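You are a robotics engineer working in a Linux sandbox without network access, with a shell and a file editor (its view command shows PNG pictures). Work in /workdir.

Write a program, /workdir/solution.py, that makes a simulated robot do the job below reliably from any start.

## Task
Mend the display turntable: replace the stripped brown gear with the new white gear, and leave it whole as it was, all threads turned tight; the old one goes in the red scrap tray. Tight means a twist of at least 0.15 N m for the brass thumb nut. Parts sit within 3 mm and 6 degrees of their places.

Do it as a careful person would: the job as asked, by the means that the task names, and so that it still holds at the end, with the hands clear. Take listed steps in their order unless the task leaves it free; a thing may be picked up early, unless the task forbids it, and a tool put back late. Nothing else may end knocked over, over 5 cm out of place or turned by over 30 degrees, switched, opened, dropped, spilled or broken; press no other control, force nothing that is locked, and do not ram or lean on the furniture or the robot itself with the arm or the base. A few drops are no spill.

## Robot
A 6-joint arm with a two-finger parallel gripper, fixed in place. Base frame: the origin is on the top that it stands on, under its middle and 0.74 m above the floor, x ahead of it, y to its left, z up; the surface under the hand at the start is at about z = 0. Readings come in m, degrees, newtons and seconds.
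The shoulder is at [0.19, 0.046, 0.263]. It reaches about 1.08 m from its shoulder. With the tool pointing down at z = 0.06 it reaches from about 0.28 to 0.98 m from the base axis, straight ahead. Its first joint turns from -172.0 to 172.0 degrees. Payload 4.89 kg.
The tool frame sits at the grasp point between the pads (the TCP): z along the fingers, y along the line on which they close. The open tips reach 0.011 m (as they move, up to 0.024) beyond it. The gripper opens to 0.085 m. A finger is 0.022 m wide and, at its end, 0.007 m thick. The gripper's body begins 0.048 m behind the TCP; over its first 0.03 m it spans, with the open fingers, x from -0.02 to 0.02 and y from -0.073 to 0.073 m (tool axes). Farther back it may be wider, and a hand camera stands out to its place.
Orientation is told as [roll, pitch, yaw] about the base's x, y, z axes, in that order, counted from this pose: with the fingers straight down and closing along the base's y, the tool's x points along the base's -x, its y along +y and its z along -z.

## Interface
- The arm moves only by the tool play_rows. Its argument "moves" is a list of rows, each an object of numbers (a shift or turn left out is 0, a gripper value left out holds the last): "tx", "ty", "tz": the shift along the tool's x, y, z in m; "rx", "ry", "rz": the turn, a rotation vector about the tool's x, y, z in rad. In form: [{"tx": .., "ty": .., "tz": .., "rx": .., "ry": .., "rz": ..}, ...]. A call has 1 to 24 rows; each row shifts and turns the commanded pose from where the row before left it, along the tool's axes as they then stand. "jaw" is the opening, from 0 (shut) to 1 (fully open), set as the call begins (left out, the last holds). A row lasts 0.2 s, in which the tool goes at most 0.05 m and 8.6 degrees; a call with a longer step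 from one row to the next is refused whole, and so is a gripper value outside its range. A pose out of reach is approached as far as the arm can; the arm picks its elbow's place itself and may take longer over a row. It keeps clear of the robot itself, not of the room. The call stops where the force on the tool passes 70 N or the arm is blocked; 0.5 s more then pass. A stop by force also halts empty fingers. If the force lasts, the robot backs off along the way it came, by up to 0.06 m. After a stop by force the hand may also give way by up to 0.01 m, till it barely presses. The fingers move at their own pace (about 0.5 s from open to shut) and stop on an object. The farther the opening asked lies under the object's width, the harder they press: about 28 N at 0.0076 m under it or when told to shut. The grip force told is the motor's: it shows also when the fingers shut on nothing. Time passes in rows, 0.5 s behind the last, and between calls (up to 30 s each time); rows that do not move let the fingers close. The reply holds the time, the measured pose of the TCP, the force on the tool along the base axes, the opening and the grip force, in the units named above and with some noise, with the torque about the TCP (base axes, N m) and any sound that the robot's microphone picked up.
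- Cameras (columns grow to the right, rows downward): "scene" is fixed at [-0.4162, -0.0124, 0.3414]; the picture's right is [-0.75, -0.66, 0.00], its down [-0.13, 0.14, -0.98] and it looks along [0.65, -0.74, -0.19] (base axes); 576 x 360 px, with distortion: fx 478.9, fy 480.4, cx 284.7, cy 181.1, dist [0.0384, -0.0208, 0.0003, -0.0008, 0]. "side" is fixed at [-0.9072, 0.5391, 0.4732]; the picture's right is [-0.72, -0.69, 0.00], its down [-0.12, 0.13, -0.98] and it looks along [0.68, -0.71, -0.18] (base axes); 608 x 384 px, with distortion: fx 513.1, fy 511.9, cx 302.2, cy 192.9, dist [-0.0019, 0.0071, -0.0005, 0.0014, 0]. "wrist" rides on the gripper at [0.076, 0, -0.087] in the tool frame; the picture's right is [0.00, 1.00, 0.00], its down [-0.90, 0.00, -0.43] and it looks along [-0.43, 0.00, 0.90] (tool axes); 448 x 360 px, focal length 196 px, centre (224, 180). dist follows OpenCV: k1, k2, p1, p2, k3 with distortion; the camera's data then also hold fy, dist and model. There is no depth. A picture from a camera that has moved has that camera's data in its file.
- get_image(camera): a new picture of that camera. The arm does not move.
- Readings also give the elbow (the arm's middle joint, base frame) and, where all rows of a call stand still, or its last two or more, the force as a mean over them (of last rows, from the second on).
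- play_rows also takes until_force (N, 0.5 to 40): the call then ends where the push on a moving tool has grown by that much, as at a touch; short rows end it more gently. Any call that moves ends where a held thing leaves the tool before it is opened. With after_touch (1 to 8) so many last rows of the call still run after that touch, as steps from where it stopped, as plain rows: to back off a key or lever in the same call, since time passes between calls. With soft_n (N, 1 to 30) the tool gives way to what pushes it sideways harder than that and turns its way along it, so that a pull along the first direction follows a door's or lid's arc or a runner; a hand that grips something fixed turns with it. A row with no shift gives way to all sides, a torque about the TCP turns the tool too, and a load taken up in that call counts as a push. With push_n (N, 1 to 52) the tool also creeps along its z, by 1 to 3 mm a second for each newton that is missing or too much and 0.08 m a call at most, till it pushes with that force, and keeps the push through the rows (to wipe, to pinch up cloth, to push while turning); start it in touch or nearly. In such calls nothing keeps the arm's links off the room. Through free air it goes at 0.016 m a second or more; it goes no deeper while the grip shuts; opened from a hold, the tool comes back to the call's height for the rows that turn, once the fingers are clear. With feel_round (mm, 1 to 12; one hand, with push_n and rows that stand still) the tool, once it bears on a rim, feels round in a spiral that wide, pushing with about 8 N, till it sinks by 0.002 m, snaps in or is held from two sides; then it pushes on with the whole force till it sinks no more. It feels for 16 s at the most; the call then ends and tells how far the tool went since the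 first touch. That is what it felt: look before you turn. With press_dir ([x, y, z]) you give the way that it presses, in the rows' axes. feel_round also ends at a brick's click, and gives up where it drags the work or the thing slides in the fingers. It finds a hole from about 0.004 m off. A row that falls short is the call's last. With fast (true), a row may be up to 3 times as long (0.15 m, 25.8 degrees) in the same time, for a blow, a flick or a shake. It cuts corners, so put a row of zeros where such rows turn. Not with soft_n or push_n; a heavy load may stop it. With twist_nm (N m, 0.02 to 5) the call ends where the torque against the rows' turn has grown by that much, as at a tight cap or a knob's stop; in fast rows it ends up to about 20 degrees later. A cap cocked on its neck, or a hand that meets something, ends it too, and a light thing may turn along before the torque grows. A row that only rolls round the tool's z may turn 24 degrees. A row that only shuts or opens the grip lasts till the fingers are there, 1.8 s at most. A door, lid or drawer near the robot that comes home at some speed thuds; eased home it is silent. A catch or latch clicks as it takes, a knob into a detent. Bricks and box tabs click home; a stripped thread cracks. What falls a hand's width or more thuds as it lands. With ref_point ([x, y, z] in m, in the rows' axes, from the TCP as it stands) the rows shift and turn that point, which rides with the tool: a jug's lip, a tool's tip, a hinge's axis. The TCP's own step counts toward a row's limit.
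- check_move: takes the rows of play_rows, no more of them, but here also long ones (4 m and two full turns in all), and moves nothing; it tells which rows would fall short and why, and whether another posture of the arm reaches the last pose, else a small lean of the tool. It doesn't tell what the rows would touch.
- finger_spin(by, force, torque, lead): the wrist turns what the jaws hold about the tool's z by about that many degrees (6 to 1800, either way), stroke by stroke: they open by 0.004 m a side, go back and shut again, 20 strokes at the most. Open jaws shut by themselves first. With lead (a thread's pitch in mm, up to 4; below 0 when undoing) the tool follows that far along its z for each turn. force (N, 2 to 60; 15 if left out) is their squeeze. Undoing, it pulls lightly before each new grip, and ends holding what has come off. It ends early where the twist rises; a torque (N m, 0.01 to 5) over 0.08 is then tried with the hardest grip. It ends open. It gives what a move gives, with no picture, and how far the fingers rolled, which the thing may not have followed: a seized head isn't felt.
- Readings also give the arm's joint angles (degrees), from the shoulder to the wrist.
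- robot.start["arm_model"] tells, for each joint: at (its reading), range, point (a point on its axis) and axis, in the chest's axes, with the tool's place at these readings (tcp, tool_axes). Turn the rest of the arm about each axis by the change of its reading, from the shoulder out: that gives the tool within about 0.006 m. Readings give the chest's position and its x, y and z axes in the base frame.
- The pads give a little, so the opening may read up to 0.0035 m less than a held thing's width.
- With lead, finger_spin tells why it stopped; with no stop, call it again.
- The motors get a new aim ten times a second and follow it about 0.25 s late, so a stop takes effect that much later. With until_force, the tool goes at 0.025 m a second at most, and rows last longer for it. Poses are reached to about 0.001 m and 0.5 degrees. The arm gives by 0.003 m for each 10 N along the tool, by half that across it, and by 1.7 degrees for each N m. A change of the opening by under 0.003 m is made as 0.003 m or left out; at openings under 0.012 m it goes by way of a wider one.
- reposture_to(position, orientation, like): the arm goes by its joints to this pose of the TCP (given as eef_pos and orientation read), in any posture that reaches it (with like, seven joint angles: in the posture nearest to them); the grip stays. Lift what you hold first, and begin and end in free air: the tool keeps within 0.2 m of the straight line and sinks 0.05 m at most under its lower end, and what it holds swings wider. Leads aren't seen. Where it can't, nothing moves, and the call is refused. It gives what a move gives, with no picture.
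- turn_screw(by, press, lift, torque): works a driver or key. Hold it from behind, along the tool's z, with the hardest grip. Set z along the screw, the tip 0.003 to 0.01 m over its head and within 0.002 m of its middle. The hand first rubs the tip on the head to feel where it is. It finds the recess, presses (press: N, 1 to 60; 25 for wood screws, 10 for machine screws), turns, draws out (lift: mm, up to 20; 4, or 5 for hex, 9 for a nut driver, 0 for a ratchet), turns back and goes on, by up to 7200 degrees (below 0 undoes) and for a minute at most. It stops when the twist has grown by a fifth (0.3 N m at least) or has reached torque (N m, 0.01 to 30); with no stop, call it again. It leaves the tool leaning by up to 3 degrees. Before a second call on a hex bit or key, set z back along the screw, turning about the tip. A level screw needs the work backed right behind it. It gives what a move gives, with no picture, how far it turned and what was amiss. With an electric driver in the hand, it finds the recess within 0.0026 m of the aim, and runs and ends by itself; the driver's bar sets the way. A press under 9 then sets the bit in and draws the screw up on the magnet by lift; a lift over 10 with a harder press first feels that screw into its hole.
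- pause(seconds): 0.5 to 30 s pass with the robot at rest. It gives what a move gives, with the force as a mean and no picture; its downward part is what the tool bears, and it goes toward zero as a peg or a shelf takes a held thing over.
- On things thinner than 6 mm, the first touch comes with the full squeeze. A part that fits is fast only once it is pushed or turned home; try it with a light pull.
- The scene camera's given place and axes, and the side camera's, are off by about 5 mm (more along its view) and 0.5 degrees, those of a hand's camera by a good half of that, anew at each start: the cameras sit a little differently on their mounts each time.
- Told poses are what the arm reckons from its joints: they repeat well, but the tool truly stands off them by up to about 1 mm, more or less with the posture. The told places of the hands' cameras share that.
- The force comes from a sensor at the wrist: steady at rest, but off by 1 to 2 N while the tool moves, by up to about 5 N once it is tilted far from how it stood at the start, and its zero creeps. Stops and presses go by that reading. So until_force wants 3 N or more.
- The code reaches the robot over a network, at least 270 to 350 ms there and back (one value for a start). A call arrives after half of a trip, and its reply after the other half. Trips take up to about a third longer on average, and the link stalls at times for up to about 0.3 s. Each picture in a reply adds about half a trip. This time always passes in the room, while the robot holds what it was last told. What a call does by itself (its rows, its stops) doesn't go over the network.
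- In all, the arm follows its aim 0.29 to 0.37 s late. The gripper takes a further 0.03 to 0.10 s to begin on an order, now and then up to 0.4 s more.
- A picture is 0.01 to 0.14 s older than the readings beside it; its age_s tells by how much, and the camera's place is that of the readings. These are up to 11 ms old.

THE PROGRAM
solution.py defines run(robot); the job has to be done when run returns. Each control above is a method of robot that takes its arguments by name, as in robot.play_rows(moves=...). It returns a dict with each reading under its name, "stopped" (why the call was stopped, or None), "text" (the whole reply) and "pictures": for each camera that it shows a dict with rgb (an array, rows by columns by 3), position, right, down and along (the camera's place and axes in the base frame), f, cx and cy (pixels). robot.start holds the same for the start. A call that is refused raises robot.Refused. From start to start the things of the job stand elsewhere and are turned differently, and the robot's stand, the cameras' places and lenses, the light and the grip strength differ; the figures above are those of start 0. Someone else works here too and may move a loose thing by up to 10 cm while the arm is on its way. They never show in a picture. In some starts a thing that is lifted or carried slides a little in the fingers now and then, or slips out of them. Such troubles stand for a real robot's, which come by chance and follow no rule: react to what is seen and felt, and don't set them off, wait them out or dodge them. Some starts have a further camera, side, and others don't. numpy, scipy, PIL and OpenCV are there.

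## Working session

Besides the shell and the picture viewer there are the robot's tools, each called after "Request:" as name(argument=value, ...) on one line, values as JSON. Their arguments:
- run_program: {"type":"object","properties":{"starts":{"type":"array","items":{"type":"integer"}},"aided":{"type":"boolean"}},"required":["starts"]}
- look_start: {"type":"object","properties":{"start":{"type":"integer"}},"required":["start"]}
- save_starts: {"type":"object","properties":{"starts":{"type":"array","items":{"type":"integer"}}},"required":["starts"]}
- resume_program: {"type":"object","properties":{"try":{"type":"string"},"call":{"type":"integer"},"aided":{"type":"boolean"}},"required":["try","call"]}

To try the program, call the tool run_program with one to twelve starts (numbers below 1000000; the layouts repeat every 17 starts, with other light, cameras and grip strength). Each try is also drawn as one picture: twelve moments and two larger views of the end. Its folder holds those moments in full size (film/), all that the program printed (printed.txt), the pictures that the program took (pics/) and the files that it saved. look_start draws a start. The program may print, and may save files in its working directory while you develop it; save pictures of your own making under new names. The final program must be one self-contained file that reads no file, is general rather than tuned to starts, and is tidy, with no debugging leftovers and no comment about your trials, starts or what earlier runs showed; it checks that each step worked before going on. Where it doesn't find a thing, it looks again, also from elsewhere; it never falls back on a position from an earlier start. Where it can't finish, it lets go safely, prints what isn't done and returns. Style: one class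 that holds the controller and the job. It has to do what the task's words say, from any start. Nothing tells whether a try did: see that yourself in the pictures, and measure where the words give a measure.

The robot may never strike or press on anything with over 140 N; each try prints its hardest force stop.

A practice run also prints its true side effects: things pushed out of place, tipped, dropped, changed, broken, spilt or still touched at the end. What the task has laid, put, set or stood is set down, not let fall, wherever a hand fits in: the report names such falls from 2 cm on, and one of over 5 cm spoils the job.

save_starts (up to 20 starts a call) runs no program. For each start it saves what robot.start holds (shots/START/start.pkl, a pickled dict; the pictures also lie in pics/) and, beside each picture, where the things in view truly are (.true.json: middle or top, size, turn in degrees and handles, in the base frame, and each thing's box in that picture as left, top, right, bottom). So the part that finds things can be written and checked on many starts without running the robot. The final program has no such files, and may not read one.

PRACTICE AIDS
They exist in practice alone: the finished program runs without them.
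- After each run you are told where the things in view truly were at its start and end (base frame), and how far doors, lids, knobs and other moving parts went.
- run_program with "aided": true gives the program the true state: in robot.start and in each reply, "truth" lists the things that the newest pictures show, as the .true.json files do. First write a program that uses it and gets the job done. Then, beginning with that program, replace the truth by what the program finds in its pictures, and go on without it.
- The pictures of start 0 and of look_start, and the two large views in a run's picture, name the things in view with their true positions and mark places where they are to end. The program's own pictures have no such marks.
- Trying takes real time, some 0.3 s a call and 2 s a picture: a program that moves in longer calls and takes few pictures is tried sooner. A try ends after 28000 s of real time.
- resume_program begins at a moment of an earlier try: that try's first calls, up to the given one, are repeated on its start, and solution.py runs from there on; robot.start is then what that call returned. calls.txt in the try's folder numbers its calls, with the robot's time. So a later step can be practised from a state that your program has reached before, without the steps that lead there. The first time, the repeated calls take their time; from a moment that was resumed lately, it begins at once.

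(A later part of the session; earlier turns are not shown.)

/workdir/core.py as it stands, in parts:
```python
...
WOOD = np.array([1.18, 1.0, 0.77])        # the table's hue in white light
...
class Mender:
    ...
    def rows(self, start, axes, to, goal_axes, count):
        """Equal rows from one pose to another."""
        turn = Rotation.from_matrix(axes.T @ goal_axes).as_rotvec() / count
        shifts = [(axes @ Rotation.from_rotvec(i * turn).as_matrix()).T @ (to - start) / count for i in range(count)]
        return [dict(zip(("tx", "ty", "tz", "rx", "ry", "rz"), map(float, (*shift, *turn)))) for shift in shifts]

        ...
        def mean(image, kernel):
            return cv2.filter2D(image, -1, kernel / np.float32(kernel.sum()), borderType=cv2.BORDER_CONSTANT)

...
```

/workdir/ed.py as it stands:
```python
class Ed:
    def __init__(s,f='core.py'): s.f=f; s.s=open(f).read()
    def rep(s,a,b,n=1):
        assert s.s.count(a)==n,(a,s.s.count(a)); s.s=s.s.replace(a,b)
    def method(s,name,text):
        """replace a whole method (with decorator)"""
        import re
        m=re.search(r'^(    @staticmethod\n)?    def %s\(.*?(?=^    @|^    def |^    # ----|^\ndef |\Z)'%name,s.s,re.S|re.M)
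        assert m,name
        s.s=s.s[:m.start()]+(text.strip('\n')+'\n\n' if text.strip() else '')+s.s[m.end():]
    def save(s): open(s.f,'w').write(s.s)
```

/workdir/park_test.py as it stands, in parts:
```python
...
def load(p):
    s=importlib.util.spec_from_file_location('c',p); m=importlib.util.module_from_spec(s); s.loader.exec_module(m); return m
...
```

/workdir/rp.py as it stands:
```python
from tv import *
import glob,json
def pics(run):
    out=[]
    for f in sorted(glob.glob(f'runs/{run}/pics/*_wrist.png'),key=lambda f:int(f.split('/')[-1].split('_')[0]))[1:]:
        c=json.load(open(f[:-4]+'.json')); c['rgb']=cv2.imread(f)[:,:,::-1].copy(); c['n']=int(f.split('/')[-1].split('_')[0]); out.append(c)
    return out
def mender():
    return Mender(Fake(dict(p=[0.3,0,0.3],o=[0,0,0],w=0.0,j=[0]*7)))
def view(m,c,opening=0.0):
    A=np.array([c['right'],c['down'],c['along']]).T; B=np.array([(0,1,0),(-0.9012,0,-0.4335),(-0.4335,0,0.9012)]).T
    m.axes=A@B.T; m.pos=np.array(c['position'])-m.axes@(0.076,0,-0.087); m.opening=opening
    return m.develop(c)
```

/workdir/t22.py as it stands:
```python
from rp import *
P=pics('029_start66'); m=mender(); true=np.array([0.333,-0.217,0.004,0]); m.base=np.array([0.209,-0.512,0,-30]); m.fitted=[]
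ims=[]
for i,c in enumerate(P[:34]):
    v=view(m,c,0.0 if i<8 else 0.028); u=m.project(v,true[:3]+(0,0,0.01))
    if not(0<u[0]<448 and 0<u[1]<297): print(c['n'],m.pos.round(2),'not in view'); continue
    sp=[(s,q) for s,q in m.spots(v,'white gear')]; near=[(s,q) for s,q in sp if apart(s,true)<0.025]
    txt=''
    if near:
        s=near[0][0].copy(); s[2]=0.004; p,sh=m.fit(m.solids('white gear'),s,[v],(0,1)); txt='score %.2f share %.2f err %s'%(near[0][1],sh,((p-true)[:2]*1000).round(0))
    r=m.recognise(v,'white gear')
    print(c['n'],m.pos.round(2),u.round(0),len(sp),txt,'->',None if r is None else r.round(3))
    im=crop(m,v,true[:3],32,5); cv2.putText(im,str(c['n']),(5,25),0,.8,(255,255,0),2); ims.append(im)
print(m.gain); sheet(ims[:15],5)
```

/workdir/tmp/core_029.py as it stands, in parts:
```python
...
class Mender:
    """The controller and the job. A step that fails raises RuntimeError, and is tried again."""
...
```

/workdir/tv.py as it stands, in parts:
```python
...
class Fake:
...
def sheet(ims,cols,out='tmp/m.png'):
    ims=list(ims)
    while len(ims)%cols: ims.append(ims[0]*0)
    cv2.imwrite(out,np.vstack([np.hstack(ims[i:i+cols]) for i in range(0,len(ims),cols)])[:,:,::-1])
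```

View /workdir/tmp/m.png

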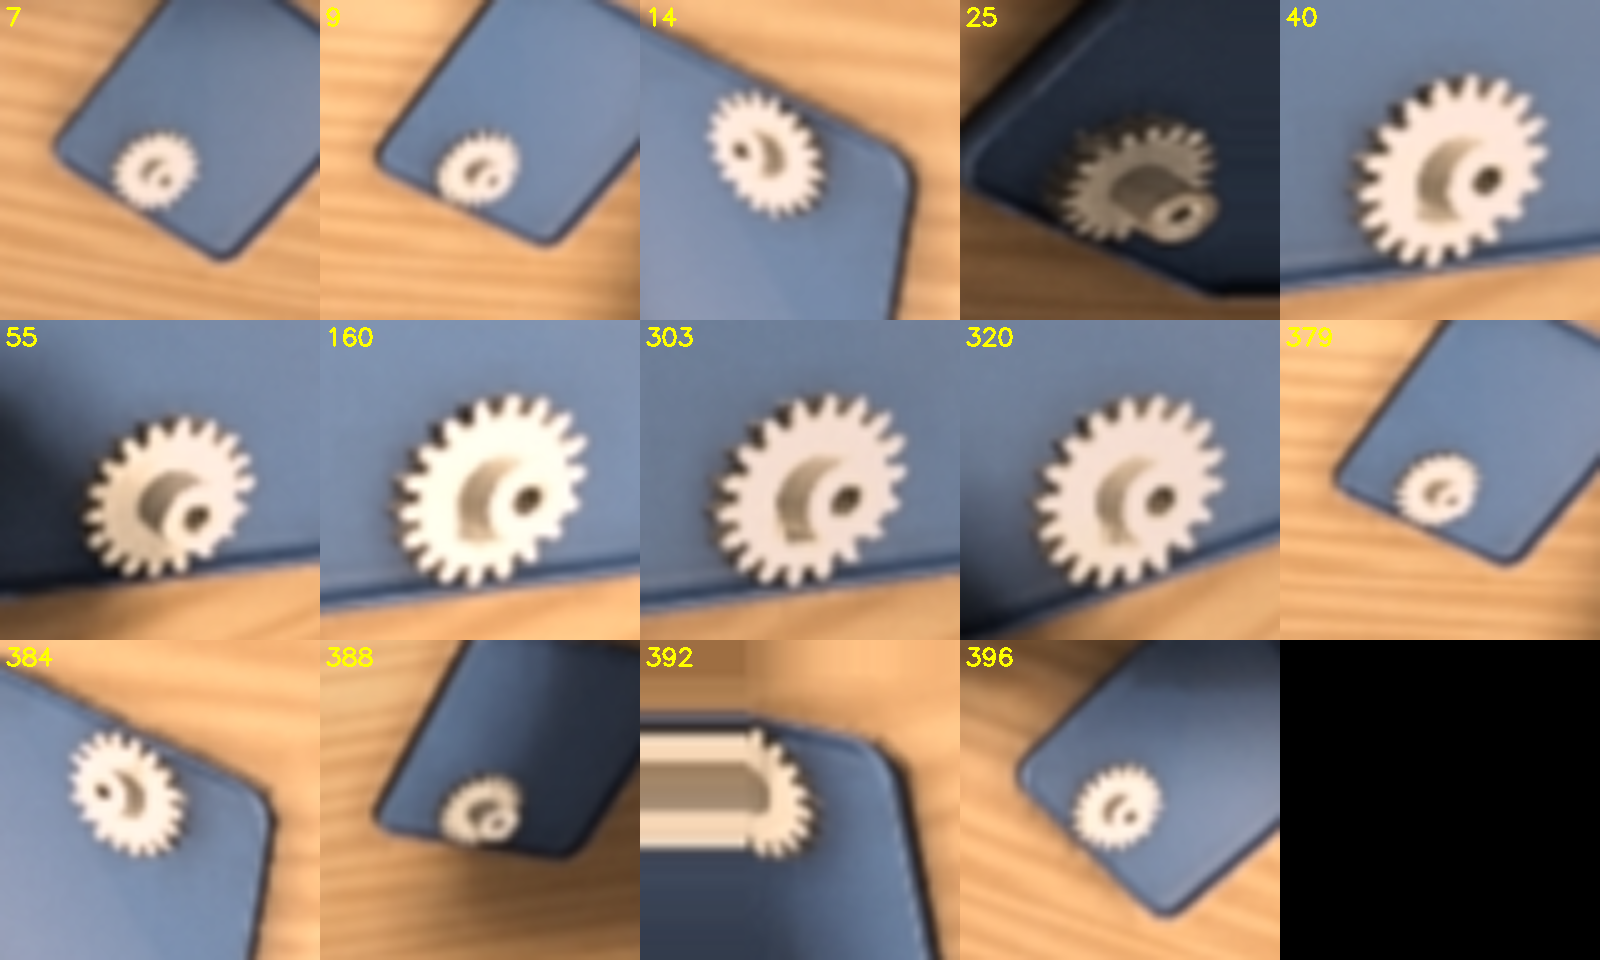

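```bash
cd /workdir; cat > t23.py <<'E'
from rp import *
import os
runs=sorted(set(os.path.basename(d) for d in glob.glob('runs/02[0-9]_start*')),key=lambda r:(int(r.split('start')[1]),r)); seen=set(); rows=[]
for r in runs:
    s=int(r.split('start')[1])
    if s in seen: continue
    fs=sorted(glob.glob(f'runs/{r}/pics/*_wrist.png'),key=lambda f:int(f.split('/')[-1].split('_')[0]))[1:]
    if len(fs)<6: continue
    seen.add(s); c=json.load(open(fs[0][:-4]+'.json')); c['rgb']=cv2.imread(fs[0])[:,:,::-1].copy()
    m=mender(); v=view(m,c); rgb=c['rgb'].astype(np.float32); hue=rgb/(rgb[...,1:2]+1)
    wood=(np.abs(hue-WOOD)<(0.2,0.1,0.1)).all(-1)&(hue[...,0]>1.1)&(rgb[...,1]>90)&(rgb[...,0]<245)
    ok=(rgb[...,1]>90)&(rgb[...,0]<245)&(v['free']>0)
    H,xe,ye=np.histogram2d(hue[ok][:,0],hue[ok][:,2],bins=(np.arange(0.9,1.7,0.02),np.arange(0.4,1.1,0.02))); H=cv2.GaussianBlur(H,(0,0),1)
    pk=np.argwhere((H==cv2.dilate(H,np.ones((5,5))))&(H>60)); pk=sorted(pk,key=lambda p:-H[tuple(p)])[:3]
    print(r,'gain',m.gain.round(2),'n',wood.sum(),'clip %.2f'%(rgb[:297,:,0]>=245).mean(),'peaks',[(round(xe[a]+.01,2),round(ye[b]+.01,2),int(H[a,b])) for a,b in pk])
    im=cv2.resize(c['rgb'],(224,180)); cv2.putText(im,str(s),(5,175),0,.6,(255,255,0),2); rows.append(im)
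sheet(rows,8)
E
python3 t23.py | sed 's/np.float64//g'
```

```text
020_start32 gain [1.02 1.01 1.12] n 17124 clip 0.16 peaks [((1.19), (0.65), 3456), ((0.99), (0.87), 1064), ((1.03), (0.81), 1043)]
020_start36 gain [1.03 1.01 0.99] n 66492 clip 0.09 peaks [((1.13), (0.79), 4228), ((0.97), (0.97), 649)]
020_start37 gain [0.96 1.01 1.05] n 75138 clip 0.10 peaks [((1.23), (0.73), 4323), ((1.09), (0.89), 240)]
020_start38 gain [0.95 1.01 1.04] n 75307 clip 0.01 peaks [((1.25), (0.73), 4731), ((1.07), (0.93), 754)]
020_start39 gain [0.95 1.01 1.06] n 74103 clip 0.06 peaks [((1.25), (0.71), 4289), ((1.07), (0.93), 513), ((1.13), (0.85), 300)]
020_start40 gain [0.97 1.01 1.09] n 59062 clip 0.11 peaks [((1.21), (0.71), 3486), ((1.09), (0.85), 692)]
020_start41 gain [0.98 1.01 1.09] n 59545 clip 0.08 peaks [((1.21), (0.71), 4210), ((1.03), (0.89), 907)]
020_start42 gain [0.95 1.01 1.09] n 64721 clip 0.16 peaks [((1.25), (0.69), 3664), ((1.13), (0.83), 528)]
021_start43 gain [1.02 1.01 1.04] n 73625 clip 0.00 peaks [((1.17), (0.73), 3462), ((0.95), (0.99), 517), ((1.05), (0.87), 458)]
021_start44 gain [0.98 1.01 1.02] n 54621 clip 0.13 peaks [((1.21), (0.75), 3362), ((1.05), (0.93), 1730)]
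021_start45 gain [0.99 1.01 1.06] n 48732 clip 0.24 peaks [((1.19), (0.73), 2819), ((1.07), (0.87), 605)]
022_start46 gain [0.95 1.01 1.05] n 38498 clip 0.49 peaks [((1.25), (0.73), 1837), ((1.11), (0.89), 207), ((1.03), (0.97), 186)]
022_start47 gain [0.96 1.01 1.09] n 62113 clip 0.24 peaks [((1.25), (0.69), 3634), ((1.11), (0.83), 720), ((1.03), (0.91), 556)]
022_start48 gain [1.05 1.01 1.01] n 63770 clip 0.07 peaks [((1.13), (0.77), 4545), ((1.01), (0.91), 458), ((0.91), (1.03), 122)]
022_start49 gain [0.95 1.01 1.05] n 62786 clip 0.13 peaks [((1.25), (0.73), 3764), ((1.11), (0.87), 484), ((1.05), (0.97), 358)]
022_start50 gain [0.99 1.01 1.  ] n 73597 clip 0.13 peaks [((1.19), (0.77), 4911), ((1.07), (0.93), 524), ((0.99), (1.01), 356)]
022_start51 gain [0.99 1.01 1.1 ] n 54826 clip 0.00 peaks [((1.21), (0.67), 4746), ((1.01), (0.91), 287), ((1.07), (0.85), 179)]
022_start52 gain [1.06 1.01 1.02] n 25058 clip 0.00 peaks [((1.11), (0.77), 2969), ((0.93), (0.97), 2267)]
026_start53 gain [1.06 1.01 0.98] n 21456 clip 0.00 peaks [((1.09), (0.81), 5461), ((0.93), (0.99), 648)]
026_start54 gain [0.99 1.01 1.03] n 75384 clip 0.14 peaks [((1.19), (0.75), 5188), ((0.99), (0.99), 236), ((1.05), (0.89), 174)]
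026_start55 gain [0.97 1.01 1.05] n 71236 clip 0.00 peaks [((1.21), (0.73), 4356), ((1.09), (0.87), 625), ((1.03), (0.93), 541)]
026_start56 gain [0.98 1.01 1.02] n 56354 clip 0.14 peaks [((1.21), (0.75), 3798), ((1.01), (0.99), 914)]
026_start57 gain [1.02 1.01 1.03] n 59613 clip 0.03 peaks [((1.15), (0.75), 4174), ((1.01), (0.91), 839), ((0.97), (0.99), 801)]
026_start58 gain [1.02 1.01 1.01] n 79924 clip 0.04 peaks [((1.15), (0.77), 4844), ((1.03), (0.91), 392)]
026_start59 gain [0.98 1.01 1.01] n 76142 clip 0.14 peaks [((1.21), (0.77), 4819), ((1.09), (0.89), 219), ((1.01), (0.99), 177)]
026_start60 gain [0.98 1.01 1.06] n 80641 clip 0.05 peaks [((1.21), (0.73), 3875), ((1.09), (0.85), 424), ((1.01), (0.95), 385)]
026_start61 gain [0.99 1.01 1.01] n 74283 clip 0.10 peaks [((1.19), (0.77), 5187), ((1.07), (0.89), 241)]
026_start62 gain [0.97 1.01 1.03] n 62871 clip 0.23 peaks [((1.21), (0.75), 3775), ((1.01), (0.99), 381), ((1.09), (0.89), 340)]
026_start63 gain [0.97 1.01 1.04] n 70043 clip 0.07 peaks [((1.23), (0.73), 3907), ((1.05), (0.93), 542)]
026_start64 gain [0.95 1.01 1.02] n 74967 clip 0.02 peaks [((1.25), (0.75), 4622), ((1.03), (0.99), 808), ((1.09), (0.91), 538)]
029_start65 gain [1.   1.01 1.02] n 78292 clip 0.00 peaks [((1.19), (0.75), 4718), ((0.99), (0.99), 440)]
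029_start66 gain [0.98 1.01 0.96] n 41928 clip 0.04 peaks [((1.37), (0.65), 3449), ((1.17), (0.83), 979)]
029_start67 gain [1.   1.01 0.99] n 75498 clip 0.00 peaks [((1.17), (0.79), 4172), ((1.05), (0.91), 392), ((1.01), (0.97), 348)]
029_start68 gain [0.94 1.01 1.04] n 45743 clip 0.38 peaks [((1.25), (0.75), 2985), ((1.03), (0.99), 308), ((1.11), (0.91), 180)]
029_start69 gain [0.96 1.01 1.07] n 67773 clip 0.10 peaks [((1.23), (0.73), 3670), ((1.05), (0.91), 524)]
029_start70 gain [1.02 1.01 1.05] n 70922 clip 0.02 peaks [((1.17), (0.73), 4238), ((1.01), (0.91), 842)]
029_start71 gain [0.99 1.01 1.02] n 62844 clip 0.24 peaks [((1.19), (0.75), 4021), ((1.05), (0.91), 202), ((0.99), (0.99), 173)]
029_start72 gain [1.02 1.01 0.98] n 92485 clip 0.01 peaks [((1.15), (0.79), 6005), ((0.95), (1.05), 335), ((1.13), (0.45), 83)]
029_start73 gain [1.02 1.01 1.04] n 65163 clip 0.03 peaks [((1.17), (0.73), 3602), ((0.99), (0.95), 697)]
029_start74 gain [0.98 1.01 1.06] n 49402 clip 0.31 peaks [((1.21), (0.73), 3278), ((1.07), (0.87), 460), ((1.01), (0.97), 447)]
029_start75 gain [0.98 1.01 1.06] n 73512 clip 0.08 peaks [((1.19), (0.73), 4520), ((1.07), (0.87), 464)]
029_start76 gain [1.01 1.01 1.02] n 62096 clip 0.20 peaks [((1.17), (0.75), 3886), ((1.05), (0.91), 452)]
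```

View /workdir/tmp/m.png

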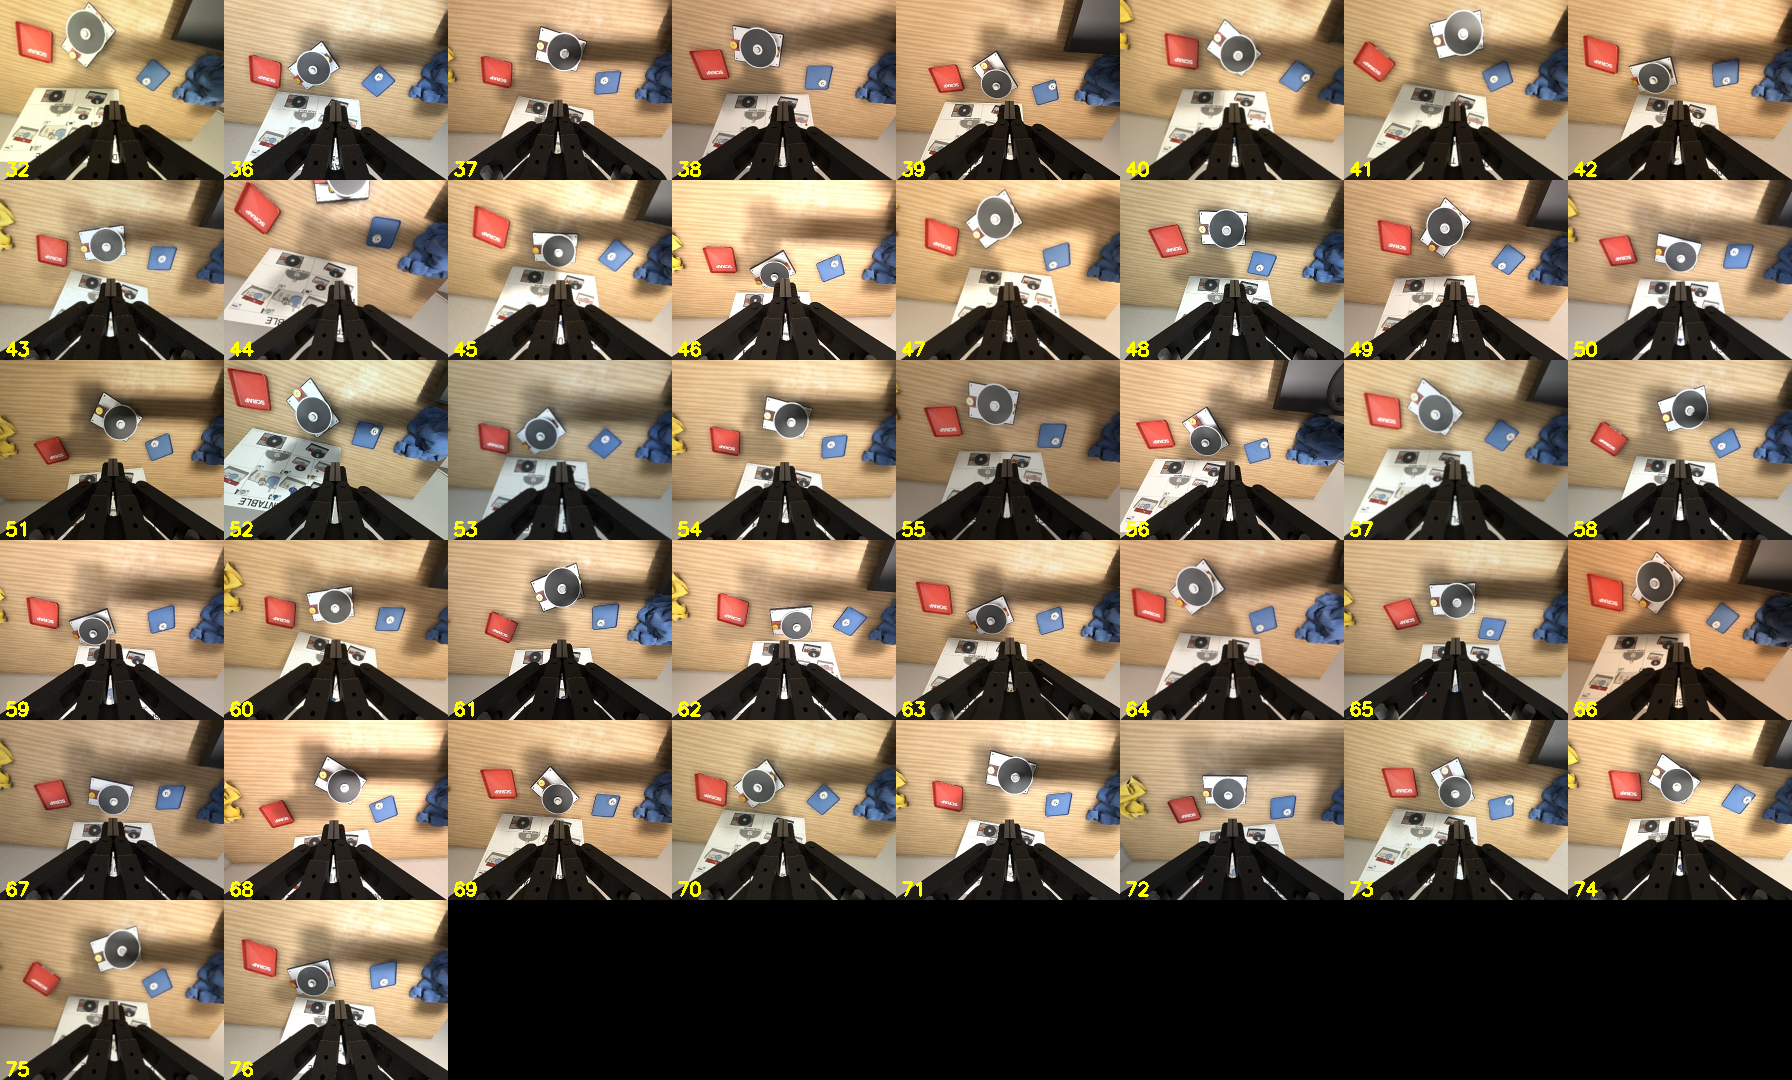

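```bash
cd /workdir; python3 - <<'E'
from ed import Ed
e=Ed()
e.rep('''        if self.gain is None:
            hue = rgb / (rgb[..., 1:2] + 1)
            wood = (np.abs(hue - WOOD) < (0.2, 0.1, 0.1)).all(-1) & (hue[..., 0] > 1.1)
            wood &= (rgb[..., 1] > 90) & (rgb[..., 0] < 245)
            self.gain = WOOD / np.median(hue[wood], axis=0) if wood.sum() > 2000 else np.ones(3)
''','''        if self.gain is None:
            self.gain = white_balance(rgb)
''')
e.rep('''def contours(view):''','''def white_balance(rgb):
    """The gains that give the table its true hue; it is the warmest of the large pale things in the picture."""
    pixels = rgb[(rgb[..., 1] > 60) & (rgb[..., 0] < 245)]
    hues = pixels / (pixels[:, 1:2] + 1)
    hues = hues[(np.abs(hues - WOOD) < (0.45, 0.1, 0.3)).all(1)]
    if len(hues) < 2000:
        return np.ones(3)
    warmth = hues[:, 0] / hues[:, 2]
    return WOOD / np.median(hues[np.abs(warmth / np.percentile(warmth, 75) - 1) < 0.15], axis=0)


def contours(view):''')
e.rep('''        self.mount[:] = 0
''','''        self.mount, self.gain = np.zeros(6), None
''')
e.save()
E
cat > t24.py <<'E'
from rp import *
import os,importlib.util
s=importlib.util.spec_from_file_location('o','tmp/core_029.py'); old=importlib.util.module_from_spec(s); s.loader.exec_module(old)
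seen=set()
for r in sorted((os.path.basename(d) for d in glob.glob('runs/02[0-9]_start*')),key=lambda r:(int(r.split('start')[1]),r)):
    s=int(r.split('start')[1]); fs=sorted(glob.glob(f'runs/{r}/pics/*_wrist.png'),key=lambda f:int(f.split('/')[-1].split('_')[0]))
    if s in seen or len(fs)<6: continue
    seen.add(s); c=json.load(open(fs[1][:-4]+'.json')); c['rgb']=cv2.imread(fs[1])[:,:,::-1].copy()
    m=old.Mender(Fake(dict(p=[0.3,0,0.3],o=[0,0,0],w=0.0,j=[0]*7))); view(m,c)
    g=[white_balance(cv2.imread(f)[:,:,::-1].astype(np.float32))[::2] for f in fs[:5]]
    print(s,'old',m.gain[::2],'new',g[1],'start pic',g[0],'spread',np.ptp(g[1:],axis=0))
E
python3 t24.py; python3 t22.py | grep -v "not in view"
```

```text
32 old [1.02 1.12] new [1.   1.17] start pic [0.99 1.19] spread [0.   0.01]
36 old [1.03 0.99] new [1.03 0.99] start pic [1.03 0.99] spread [0.01 0.01]
37 old [0.96 1.05] new [0.95 1.05] start pic [0.95 1.04] spread [0.01 0.03]
38 old [0.95 1.04] new [0.94 1.05] start pic [0.94 1.05] spread [0.01 0.03]
39 old [0.95 1.06] new [0.94 1.08] start pic [0.94 1.08] spread [0.01 0.02]
40 old [0.97 1.09] new [0.97 1.11] start pic [0.97 1.11] spread [0.   0.02]
41 old [0.98 1.09] new [0.97 1.1 ] start pic [0.97 1.09] spread [0.01 0.03]
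42 old [0.95 1.09] new [0.94 1.11] start pic [0.93 1.11] spread [0.01 0.01]
43 old [1.02 1.04] new [1.02 1.04] start pic [1.01 1.04] spread [0.01 0.  ]
44 old [0.98 1.02] new [0.98 1.02] start pic [0.99 0.97] spread [0.01 0.02]
45 old [0.99 1.06] new [0.98 1.06] start pic [0.98 1.05] spread [0.   0.01]
46 old [0.95 1.05] new [0.94 1.06] start pic [0.94 1.05] spread [0.01 0.04]
47 old [0.96 1.09] new [0.95 1.12] start pic [0.94 1.11] spread [0.01 0.02]
48 old [1.05 1.01] new [1.05 1.01] start pic [1.04 1.02] spread [0.01 0.02]
49 old [0.95 1.05] new [0.95 1.06] start pic [0.95 1.05] spread [0.01 0.02]
50 old [0.99 1.  ] new [0.99 1.  ] start pic [0.99 1.  ] spread [0.01 0.01]
51 old [0.99 1.1 ] new [0.98 1.13] start pic [0.98 1.12] spread [0.01 0.04]
52 old [1.06 1.02] new [1.07 0.99] start pic [1.08 0.98] spread [0.   0.01]
53 old [1.06 0.98] new [1.08 0.95] start pic [1.08 0.95] spread [0.   0.02]
54 old [0.99 1.03] new [0.99 1.03] start pic [0.99 1.03] spread [0.01 0.01]
55 old [0.97 1.05] new [0.97 1.07] start pic [0.98 1.04] spread [0.01 0.03]
56 old [0.98 1.02] new [0.98 1.02] start pic [0.97 1.02] spread [0.01 0.01]
57 old [1.02 1.03] new [1.02 1.03] start pic [1.01 1.03] spread [0.01 0.01]
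58 old [1.02 1.01] new [1.02 1.01] start pic [1.01 1.02] spread [0.01 0.02]
59 old [0.98 1.01] new [0.97 1.02] start pic [0.97 1.02] spread [0.01 0.01]
60 old [0.98 1.06] new [0.97 1.07] start pic [0.97 1.08] spread [0.01 0.02]
61 old [0.99 1.01] new [0.99 1.01] start pic [0.99 1.01] spread [0.01 0.02]
62 old [0.97 1.03] new [0.97 1.03] start pic [0.96 1.04] spread [0.   0.01]
63 old [0.97 1.04] new [0.97 1.05] start pic [0.96 1.05] spread [0.01 0.02]
64 old [0.95 1.02] new [0.95 1.03] start pic [0.95 1.02] spread [0.01 0.01]
65 old [1.   1.02] new [1.   1.03] start pic [1.   1.02] spread [0.01 0.01]
66 old [0.98 0.96] new [0.86 1.19] start pic [0.86 1.19] spread [0.   0.02]
67 old [1.   0.99] new [1. 1.] start pic [1.   1.01] spread [0.   0.02]
68 old [0.94 1.04] new [0.94 1.04] start pic [0.94 1.03] spread [0.01 0.02]
69 old [0.96 1.07] new [0.96 1.07] start pic [0.95 1.07] spread [0.01 0.03]
70 old [1.02 1.05] new [1.01 1.05] start pic [1.01 1.06] spread [0.   0.01]
71 old [0.99 1.02] new [0.99 1.02] start pic [0.99 1.02] spread [0.01 0.02]
72 old [1.02 0.98] new [1.02 0.98] start pic [1.03 0.96] spread [0.01 0.01]
73 old [1.02 1.04] new [1.02 1.04] start pic [1.   1.06] spread [0.01 0.01]
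74 old [0.98 1.06] new [0.98 1.06] start pic [0.98 1.06] spread [0.01 0.02]
75 old [0.98 1.06] new [0.98 1.06] start pic [0.98 1.06] spread [0.01 0.03]
76 old [1.01 1.02] new [1.   1.02] start pic [1.01 1.01] spread [0.01 0.02]
7 [ 0.26 -0.41  0.37] [298. 168.] 6 score 0.46 share 1.00 err [ 3. -4.] -> [ 0.34 -0.22  0.    0.  ]
9 [ 0.21 -0.52  0.37] [341. 179.] 6 score 0.49 share 1.00 err [ 2. -4.] -> [ 0.34 -0.22  0.    0.  ]
14 [ 0.21 -0.52  0.37] [70. 53.] 5 score 0.59 share 0.96 err [-0.  7.] -> [ 0.33 -0.21  0.    0.  ]
25 [ 0.24 -0.51  0.14] [431. 230.] 3 score 0.34 share 0.89 err [ 2. -1.] -> [ 0.34 -0.22  0.    0.  ]
40 [ 0.3  -0.37  0.15] [355. 110.] 4 score 0.65 share 0.85 err [ 1. -2.] -> [ 0.33 -0.22  0.    0.  ]
55 [ 0.26 -0.34  0.15] [339. 154.] 4 score 0.58 share 0.95 err [ 1. -2.] -> [ 0.33 -0.22  0.    0.  ]
160 [ 0.3  -0.37  0.15] [356. 110.] 6 score 0.57 share 0.80 err [ 1. -2.] -> [ 0.33 -0.22  0.    0.  ]
303 [ 0.3  -0.37  0.15] [357. 109.] 6 score 0.66 share 0.84 err [ 1. -3.] -> [ 0.33 -0.22  0.    0.  ]
320 [ 0.28 -0.35  0.15] [341. 109.] 4 score 0.63 share 0.85 err [ 0. -3.] -> [ 0.33 -0.22  0.    0.  ]
379 [ 0.21 -0.51  0.37] [338. 179.] 6 score 0.47 share 1.00 err [ 2. -5.] -> [ 0.34 -0.22  0.    0.  ]
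384 [ 0.21 -0.51  0.37] [74. 54.] 6 score 0.58 share 0.94 err [-0.  7.] -> [ 0.33 -0.21  0.    0.  ]
388 [ 0.07 -0.57  0.37] [376. 195.] 6 score 0.35 share 1.00 err [ 1. -5.] -> [ 0.33 -0.22  0.    0.  ]
392 [ 0.07 -0.57  0.37] [ 6. 24.] 3 score 0.60 share 1.00 err [2. 8.] -> [ 0.34 -0.21  0.    0.  ]
396 [ 0.35 -0.45  0.37] [322. 151.] 5 score 0.51 share 1.00 err [ 3. -3.] -> [ 0.34 -0.22  0.    0.  ]
[0.86 1.01 1.19]
```

Request:
save_starts(starts=[100,101,102,103,104,105,106,107,108,109,110,111,112,113,114,115,116,117,118,119])

```text
shots/100: start.pkl, pics/000_scene.true.json, pics/000_wrist.true.json, pics/000_side.true.json
shots/101: start.pkl, pics/000_scene.true.json, pics/000_wrist.true.json, pics/000_side.true.json
shots/102: start.pkl, pics/000_scene.true.json, pics/000_wrist.true.json, pics/000_side.true.json
shots/103: start.pkl, pics/000_scene.true.json, pics/000_wrist.true.json, pics/000_side.true.json
shots/104: start.pkl, pics/000_scene.true.json, pics/000_wrist.true.json, pics/000_side.true.json
shots/105: start.pkl, pics/000_scene.true.json, pics/000_wrist.true.json, pics/000_side.true.json
shots/106: start.pkl, pics/000_scene.true.json, pics/000_wrist.true.json, pics/000_side.true.json
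shots/107: start.pkl, pics/000_scene.true.json, pics/000_wrist.true.json, pics/000_side.true.json
shots/108: start.pkl, pics/000_scene.true.json, pics/000_wrist.true.json, pics/000_side.true.json
shots/109: start.pkl, pics/000_scene.true.json, pics/000_wrist.true.json, pics/000_side.true.json
shots/110: start.pkl, pics/000_scene.true.json, pics/000_wrist.true.json, pics/000_side.true.json
shots/111: start.pkl, pics/000_scene.true.json, pics/000_wrist.true.json, pics/000_side.true.json
shots/112: start.pkl, pics/000_scene.true.json, pics/000_wrist.true.json, pics/000_side.true.json
shots/113: start.pkl, pics/000_scene.true.json, pics/000_wrist.true.json, pics/000_side.true.json
shots/114: start.pkl, pics/000_scene.true.json, pics/000_wrist.true.json, pics/000_side.true.json
shots/115: start.pkl, pics/000_scene.true.json, pics/000_wrist.true.json, pics/000_side.true.json
shots/116: start.pkl, pics/000_scene.true.json, pics/000_wrist.true.json, pics/000_side.true.json
shots/117: start.pkl, pics/000_scene.true.json, pics/000_wrist.true.json, pics/000_side.true.json
shots/118: start.pkl, pics/000_scene.true.json, pics/000_wrist.true.json, pics/000_side.true.json
shots/119: start.pkl, pics/000_scene.true.json, pics/000_wrist.true.json, pics/000_side.true.json
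```

Request:
save_starts(starts=[120,121,122,123,124,125,126,127,128,129,130,131,132,133,134,135,136,137,138,139])

```text
shots/120: start.pkl, pics/000_scene.true.json, pics/000_wrist.true.json, pics/000_side.true.json
shots/121: start.pkl, pics/000_scene.true.json, pics/000_wrist.true.json, pics/000_side.true.json
shots/122: start.pkl, pics/000_scene.true.json, pics/000_wrist.true.json, pics/000_side.true.json
shots/123: start.pkl, pics/000_scene.true.json, pics/000_wrist.true.json, pics/000_side.true.json
shots/124: start.pkl, pics/000_scene.true.json, pics/000_wrist.true.json, pics/000_side.true.json
shots/125: start.pkl, pics/000_scene.true.json, pics/000_wrist.true.json, pics/000_side.true.json
shots/126: start.pkl, pics/000_scene.true.json, pics/000_wrist.true.json, pics/000_side.true.json
shots/127: start.pkl, pics/000_scene.true.json, pics/000_wrist.true.json, pics/000_side.true.json
shots/128: start.pkl, pics/000_scene.true.json, pics/000_wrist.true.json, pics/000_side.true.json
shots/129: start.pkl, pics/000_scene.true.json, pics/000_wrist.true.json, pics/000_side.true.json
shots/130: start.pkl, pics/000_scene.true.json, pics/000_wrist.true.json, pics/000_side.true.json
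shots/131: start.pkl, pics/000_scene.true.json, pics/000_wrist.true.json, pics/000_side.true.json
shots/132: start.pkl, pics/000_scene.true.json, pics/000_wrist.true.json, pics/000_side.true.json
shots/133: start.pkl, pics/000_scene.true.json, pics/000_wrist.true.json, pics/000_side.true.json
shots/134: start.pkl, pics/000_scene.true.json, pics/000_wrist.true.json, pics/000_side.true.json
shots/135: start.pkl, pics/000_scene.true.json, pics/000_wrist.true.json, pics/000_side.true.json
shots/136: start.pkl, pics/000_scene.true.json, pics/000_wrist.true.json, pics/000_side.true.json
shots/137: start.pkl, pics/000_scene.true.json, pics/000_wrist.true.json, pics/000_side.true.json
shots/138: start.pkl, pics/000_scene.true.json, pics/000_wrist.true.json, pics/000_side.true.json
shots/139: start.pkl, pics/000_scene.true.json, pics/000_wrist.true.json, pics/000_side.true.json
```

Request:
save_starts(starts=[140,141,142,143,144,145,146,147,148,149,150,151,152,153,154,155,156,157,158,159])

```text
shots/140: start.pkl, pics/000_scene.true.json, pics/000_wrist.true.json, pics/000_side.true.json
shots/141: start.pkl, pics/000_scene.true.json, pics/000_wrist.true.json, pics/000_side.true.json
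shots/142: start.pkl, pics/000_scene.true.json, pics/000_wrist.true.json, pics/000_side.true.json
shots/143: start.pkl, pics/000_scene.true.json, pics/000_wrist.true.json, pics/000_side.true.json
shots/144: start.pkl, pics/000_scene.true.json, pics/000_wrist.true.json, pics/000_side.true.json
shots/145: start.pkl, pics/000_scene.true.json, pics/000_wrist.true.json, pics/000_side.true.json
shots/146: start.pkl, pics/000_scene.true.json, pics/000_wrist.true.json, pics/000_side.true.json
shots/147: start.pkl, pics/000_scene.true.json, pics/000_wrist.true.json, pics/000_side.true.json
shots/148: start.pkl, pics/000_scene.true.json, pics/000_wrist.true.json, pics/000_side.true.json
shots/149: start.pkl, pics/000_scene.true.json, pics/000_wrist.true.json, pics/000_side.true.json
shots/150: start.pkl, pics/000_scene.true.json, pics/000_wrist.true.json, pics/000_side.true.json
shots/151: start.pkl, pics/000_scene.true.json, pics/000_wrist.true.json, pics/000_side.true.json
shots/152: start.pkl, pics/000_scene.true.json, pics/000_wrist.true.json, pics/000_side.true.json
shots/153: start.pkl, pics/000_scene.true.json, pics/000_wrist.true.json, pics/000_side.true.json
shots/154: start.pkl, pics/000_scene.true.json, pics/000_wrist.true.json, pics/000_side.true.json
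shots/155: start.pkl, pics/000_scene.true.json, pics/000_wrist.true.json, pics/000_side.true.json
shots/156: start.pkl, pics/000_scene.true.json, pics/000_wrist.true.json, pics/000_side.true.json
shots/157: start.pkl, pics/000_scene.true.json, pics/000_wrist.true.json, pics/000_side.true.json
shots/158: start.pkl, pics/000_scene.true.json, pics/000_wrist.true.json, pics/000_side.true.json
shots/159: start.pkl, pics/000_scene.true.json, pics/000_wrist.true.json, pics/000_side.true.json
```

Request:
save_starts(starts=[160,161,162,163,164,165,166,167,168,169,170,171,172,173,174,175,176,177,178,179])

```text
shots/160: start.pkl, pics/000_scene.true.json, pics/000_wrist.true.json, pics/000_side.true.json
shots/161: start.pkl, pics/000_scene.true.json, pics/000_wrist.true.json, pics/000_side.true.json
shots/162: start.pkl, pics/000_scene.true.json, pics/000_wrist.true.json, pics/000_side.true.json
shots/163: start.pkl, pics/000_scene.true.json, pics/000_wrist.true.json, pics/000_side.true.json
shots/164: start.pkl, pics/000_scene.true.json, pics/000_wrist.true.json, pics/000_side.true.json
shots/165: start.pkl, pics/000_scene.true.json, pics/000_wrist.true.json, pics/000_side.true.json
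shots/166: start.pkl, pics/000_scene.true.json, pics/000_wrist.true.json, pics/000_side.true.json
shots/167: start.pkl, pics/000_scene.true.json, pics/000_wrist.true.json, pics/000_side.true.json
shots/168: start.pkl, pics/000_scene.true.json, pics/000_wrist.true.json, pics/000_side.true.json
shots/169: start.pkl, pics/000_scene.true.json, pics/000_wrist.true.json, pics/000_side.true.json
shots/170: start.pkl, pics/000_scene.true.json, pics/000_wrist.true.json, pics/000_side.true.json
shots/171: start.pkl, pics/000_scene.true.json, pics/000_wrist.true.json, pics/000_side.true.json
shots/172: start.pkl, pics/000_scene.true.json, pics/000_wrist.true.json, pics/000_side.true.json
shots/173: start.pkl, pics/000_scene.true.json, pics/000_wrist.true.json, pics/000_side.true.json
shots/174: start.pkl, pics/000_scene.true.json, pics/000_wrist.true.json, pics/000_side.true.json
shots/175: start.pkl, pics/000_scene.true.json, pics/000_wrist.true.json, pics/000_side.true.json
shots/176: start.pkl, pics/000_scene.true.json, pics/000_wrist.true.json, pics/000_side.true.json
shots/177: start.pkl, pics/000_scene.true.json, pics/000_wrist.true.json, pics/000_side.true.json
shots/178: start.pkl, pics/000_scene.true.json, pics/000_wrist.true.json, pics/000_side.true.json
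shots/179: start.pkl, pics/000_scene.true.json, pics/000_wrist.true.json, pics/000_side.true.json
```

Request:
save_starts(starts=[180,181,182,183,184,185,186,187,188,189,190,191,192,193,194,195,196,197,198,199])

```text
shots/180: start.pkl, pics/000_scene.true.json, pics/000_wrist.true.json, pics/000_side.true.json
shots/181: start.pkl, pics/000_scene.true.json, pics/000_wrist.true.json, pics/000_side.true.json
shots/182: start.pkl, pics/000_scene.true.json, pics/000_wrist.true.json, pics/000_side.true.json
shots/183: start.pkl, pics/000_scene.true.json, pics/000_wrist.true.json, pics/000_side.true.json
shots/184: start.pkl, pics/000_scene.true.json, pics/000_wrist.true.json, pics/000_side.true.json
shots/185: start.pkl, pics/000_scene.true.json, pics/000_wrist.true.json, pics/000_side.true.json
shots/186: start.pkl, pics/000_scene.true.json, pics/000_wrist.true.json, pics/000_side.true.json
shots/187: start.pkl, pics/000_scene.true.json, pics/000_wrist.true.json, pics/000_side.true.json
shots/188: start.pkl, pics/000_scene.true.json, pics/000_wrist.true.json, pics/000_side.true.json
shots/189: start.pkl, pics/000_scene.true.json, pics/000_wrist.true.json, pics/000_side.true.json
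shots/190: start.pkl, pics/000_scene.true.json, pics/000_wrist.true.json, pics/000_side.true.json
shots/191: start.pkl, pics/000_scene.true.json, pics/000_wrist.true.json, pics/000_side.true.json
shots/192: start.pkl, pics/000_scene.true.json, pics/000_wrist.true.json, pics/000_side.true.json
shots/193: start.pkl, pics/000_scene.true.json, pics/000_wrist.true.json, pics/000_side.true.json
shots/194: start.pkl, pics/000_scene.true.json, pics/000_wrist.true.json, pics/000_side.true.json
shots/195: start.pkl, pics/000_scene.true.json, pics/000_wrist.true.json, pics/000_side.true.json
shots/196: start.pkl, pics/000_scene.true.json, pics/000_wrist.true.json, pics/000_side.true.json
shots/197: start.pkl, pics/000_scene.true.json, pics/000_wrist.true.json, pics/000_side.true.json
shots/198: start.pkl, pics/000_scene.true.json, pics/000_wrist.true.json, pics/000_side.true.json
shots/199: start.pkl, pics/000_scene.true.json, pics/000_wrist.true.json, pics/000_side.true.json
```

```bash
cd /workdir; cat > t25.py <<'E'
from rp import *
import os
def stats(f):
    rgb=cv2.imread(f)[:,:,::-1].astype(np.float32); g=white_balance(rgb); top=rgb[:200]
    grey=top.mean(-1); l=np.log(grey+12)
    a=np.hypot(*np.gradient(cv2.GaussianBlur(l,(0,0),0.5))); b=np.hypot(*np.gradient(cv2.GaussianBlur(l,(0,0),2)))
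    sharp=np.percentile(a,99.5)/np.percentile(b,99.5); noise=np.median(np.abs(grey-cv2.GaussianBlur(grey,(0,0),1)))
    return g[0],g[2],np.median(grey),(top[...,0]>245).mean(),sharp,noise
ran={int(d.split('start')[1]):d+'/pics/000_wrist.png' for d in glob.glob('runs/02[0169]_start*')+glob.glob('runs/024_start*')}
new={s:f'shots/{s}/pics/000_wrist.png' for s in range(100,200) if os.path.exists(f'shots/{s}')}
R={s:stats(f) for s,f in ran.items() if s!=66}; N={s:stats(f) for s,f in new.items()}
pick=[]
for k,name in enumerate(['gain r','gain b','bright','clip','sharp','noise']):
    r=[v[k] for v in R.values()]; o=sorted(N,key=lambda s:N[s][k])
    print(name,'ran %.2f..%.2f'%(min(r),max(r)),'low',[(s,round(float(N[s][k]),2)) for s in o[:4]],'high',[(s,round(float(N[s][k]),2)) for s in o[-4:]]); pick+=o[:2]+o[-2:]
ims=[]
for s in dict.fromkeys(pick):
    rgb=cv2.imread(new[s])[:,:,::-1]; im=cv2.resize(rgb,(299,240)); cv2.putText(im,str(s),(5,235),0,.7,(255,255,0),2); ims.append(im)
sheet(ims,6)
E
python3 t25.py
```

```text
gain r ran 0.93..1.08 low [(153, 0.88), (190, 0.89), (176, 0.9), (195, 0.9)] high [(181, 1.05), (156, 1.05), (124, 1.07), (127, 1.1)]
gain b ran 0.95..1.19 low [(127, 0.92), (198, 0.95), (100, 0.97), (158, 0.97)] high [(119, 1.11), (193, 1.12), (176, 1.12), (141, 1.15)]
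bright ran 113.00..192.33 low [(137, 109.0), (120, 121.0), (152, 127.33), (138, 127.67)] high [(131, 201.0), (105, 203.0), (191, 204.0), (114, 210.0)]
clip ran 0.00..0.49 low [(104, 0.0), (120, 0.0), (128, 0.0), (132, 0.0)] high [(171, 0.49), (105, 0.5), (131, 0.51), (114, 0.52)]
sharp ran 1.63..3.32 low [(178, 1.47), (162, 1.51), (195, 1.52), (108, 1.58)] high [(113, 3.23), (158, 3.27), (169, 3.32), (184, 3.62)]
noise ran 0.73..1.94 low [(129, 0.66), (181, 0.68), (108, 0.7), (145, 0.72)] high [(158, 1.83), (191, 1.85), (199, 1.9), (121, 1.91)]
```

View /workdir/tmp/m.png

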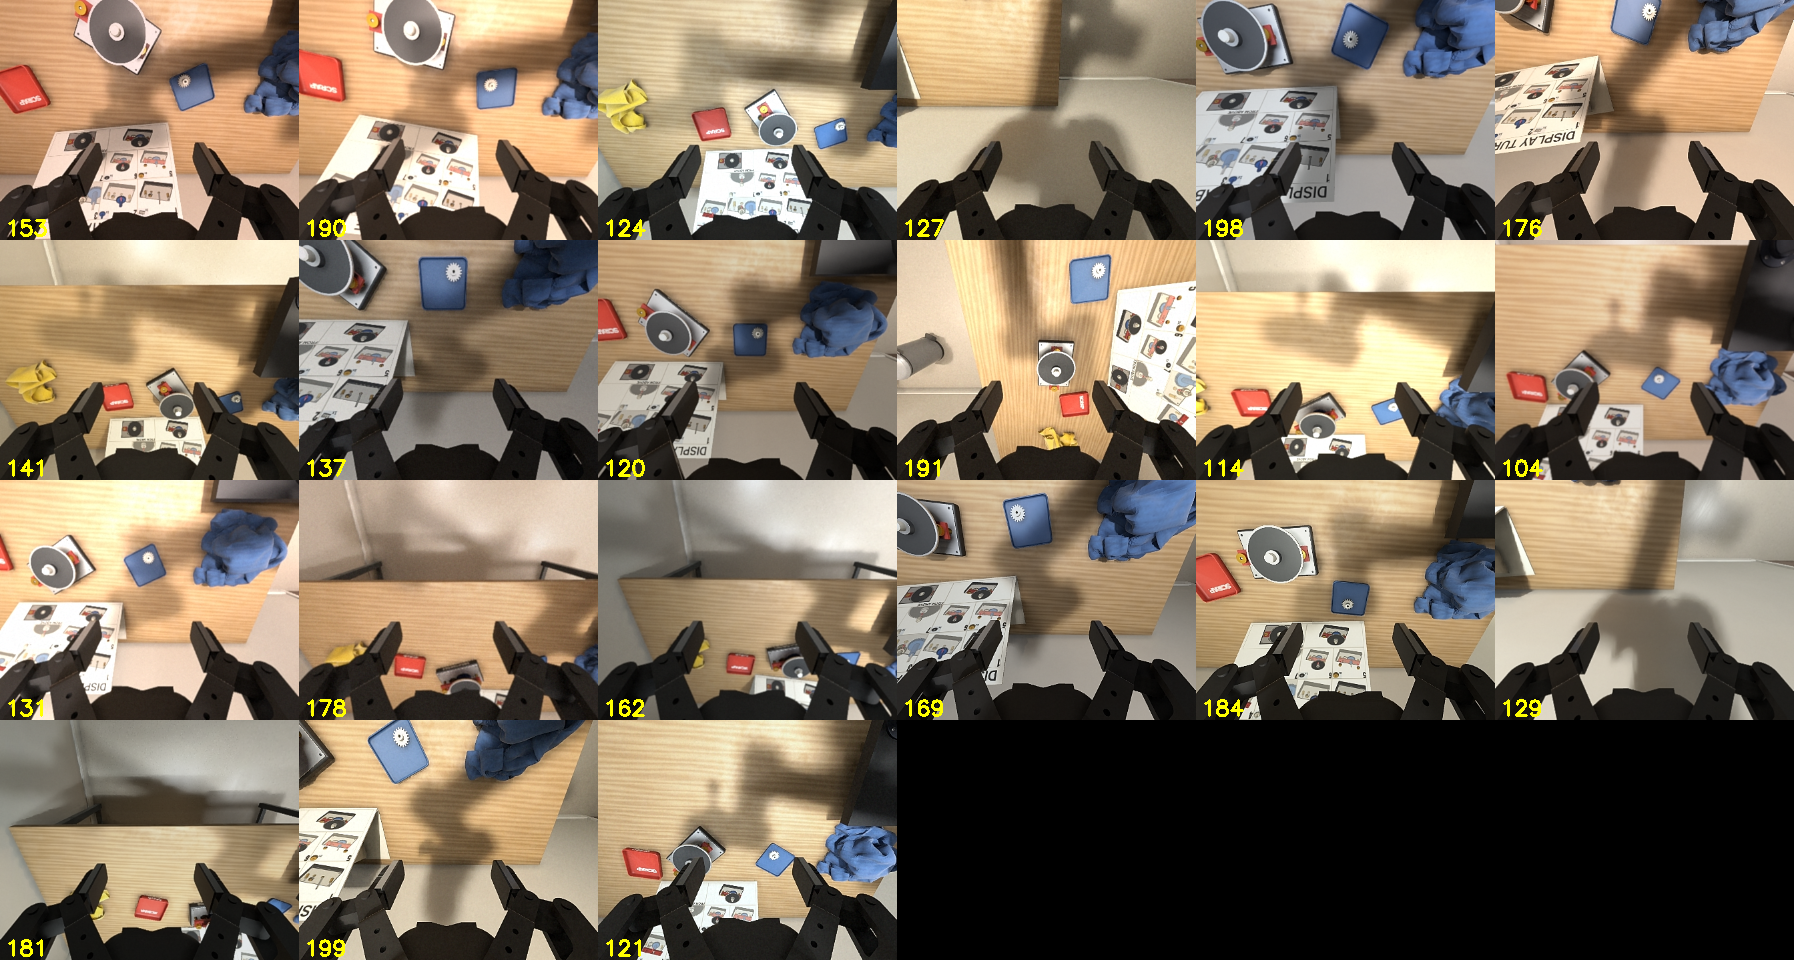

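```bash
cd /workdir; cp core.py solution.py; cp core.py tmp/core_030.py; diff tmp/core_029.py solution.py; awk 'length>120' solution.py; python3 -c "import solution; print(solution.run)"
```

```text
168a169,179
> def white_balance(rgb):
>     """The gains that give the table its true hue; it is the warmest of the large pale things in the picture."""
>     pixels = rgb[(rgb[..., 1] > 60) & (rgb[..., 0] < 245)]
>     hues = pixels / (pixels[:, 1:2] + 1)
>     hues = hues[(np.abs(hues - WOOD) < (0.45, 0.1, 0.3)).all(1)]
>     if len(hues) < 2000:
>         return np.ones(3)
>     warmth = hues[:, 0] / hues[:, 2]
>     return WOOD / np.median(hues[np.abs(warmth / np.percentile(warmth, 75) - 1) < 0.15], axis=0)
> 
> 
325,328c336
<             hue = rgb / (rgb[..., 1:2] + 1)
<             wood = (np.abs(hue - WOOD) < (0.2, 0.1, 0.1)).all(-1) & (hue[..., 0] > 1.1)
<             wood &= (rgb[..., 1] > 90) & (rgb[..., 0] < 245)
<             self.gain = WOOD / np.median(hue[wood], axis=0) if wood.sum() > 2000 else np.ones(3)
---
>             self.gain = white_balance(rgb)
811c819
<         self.mount[:] = 0
---
>         self.mount, self.gain = np.zeros(6), None
<function run at 0x7f68b5b00680>
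```

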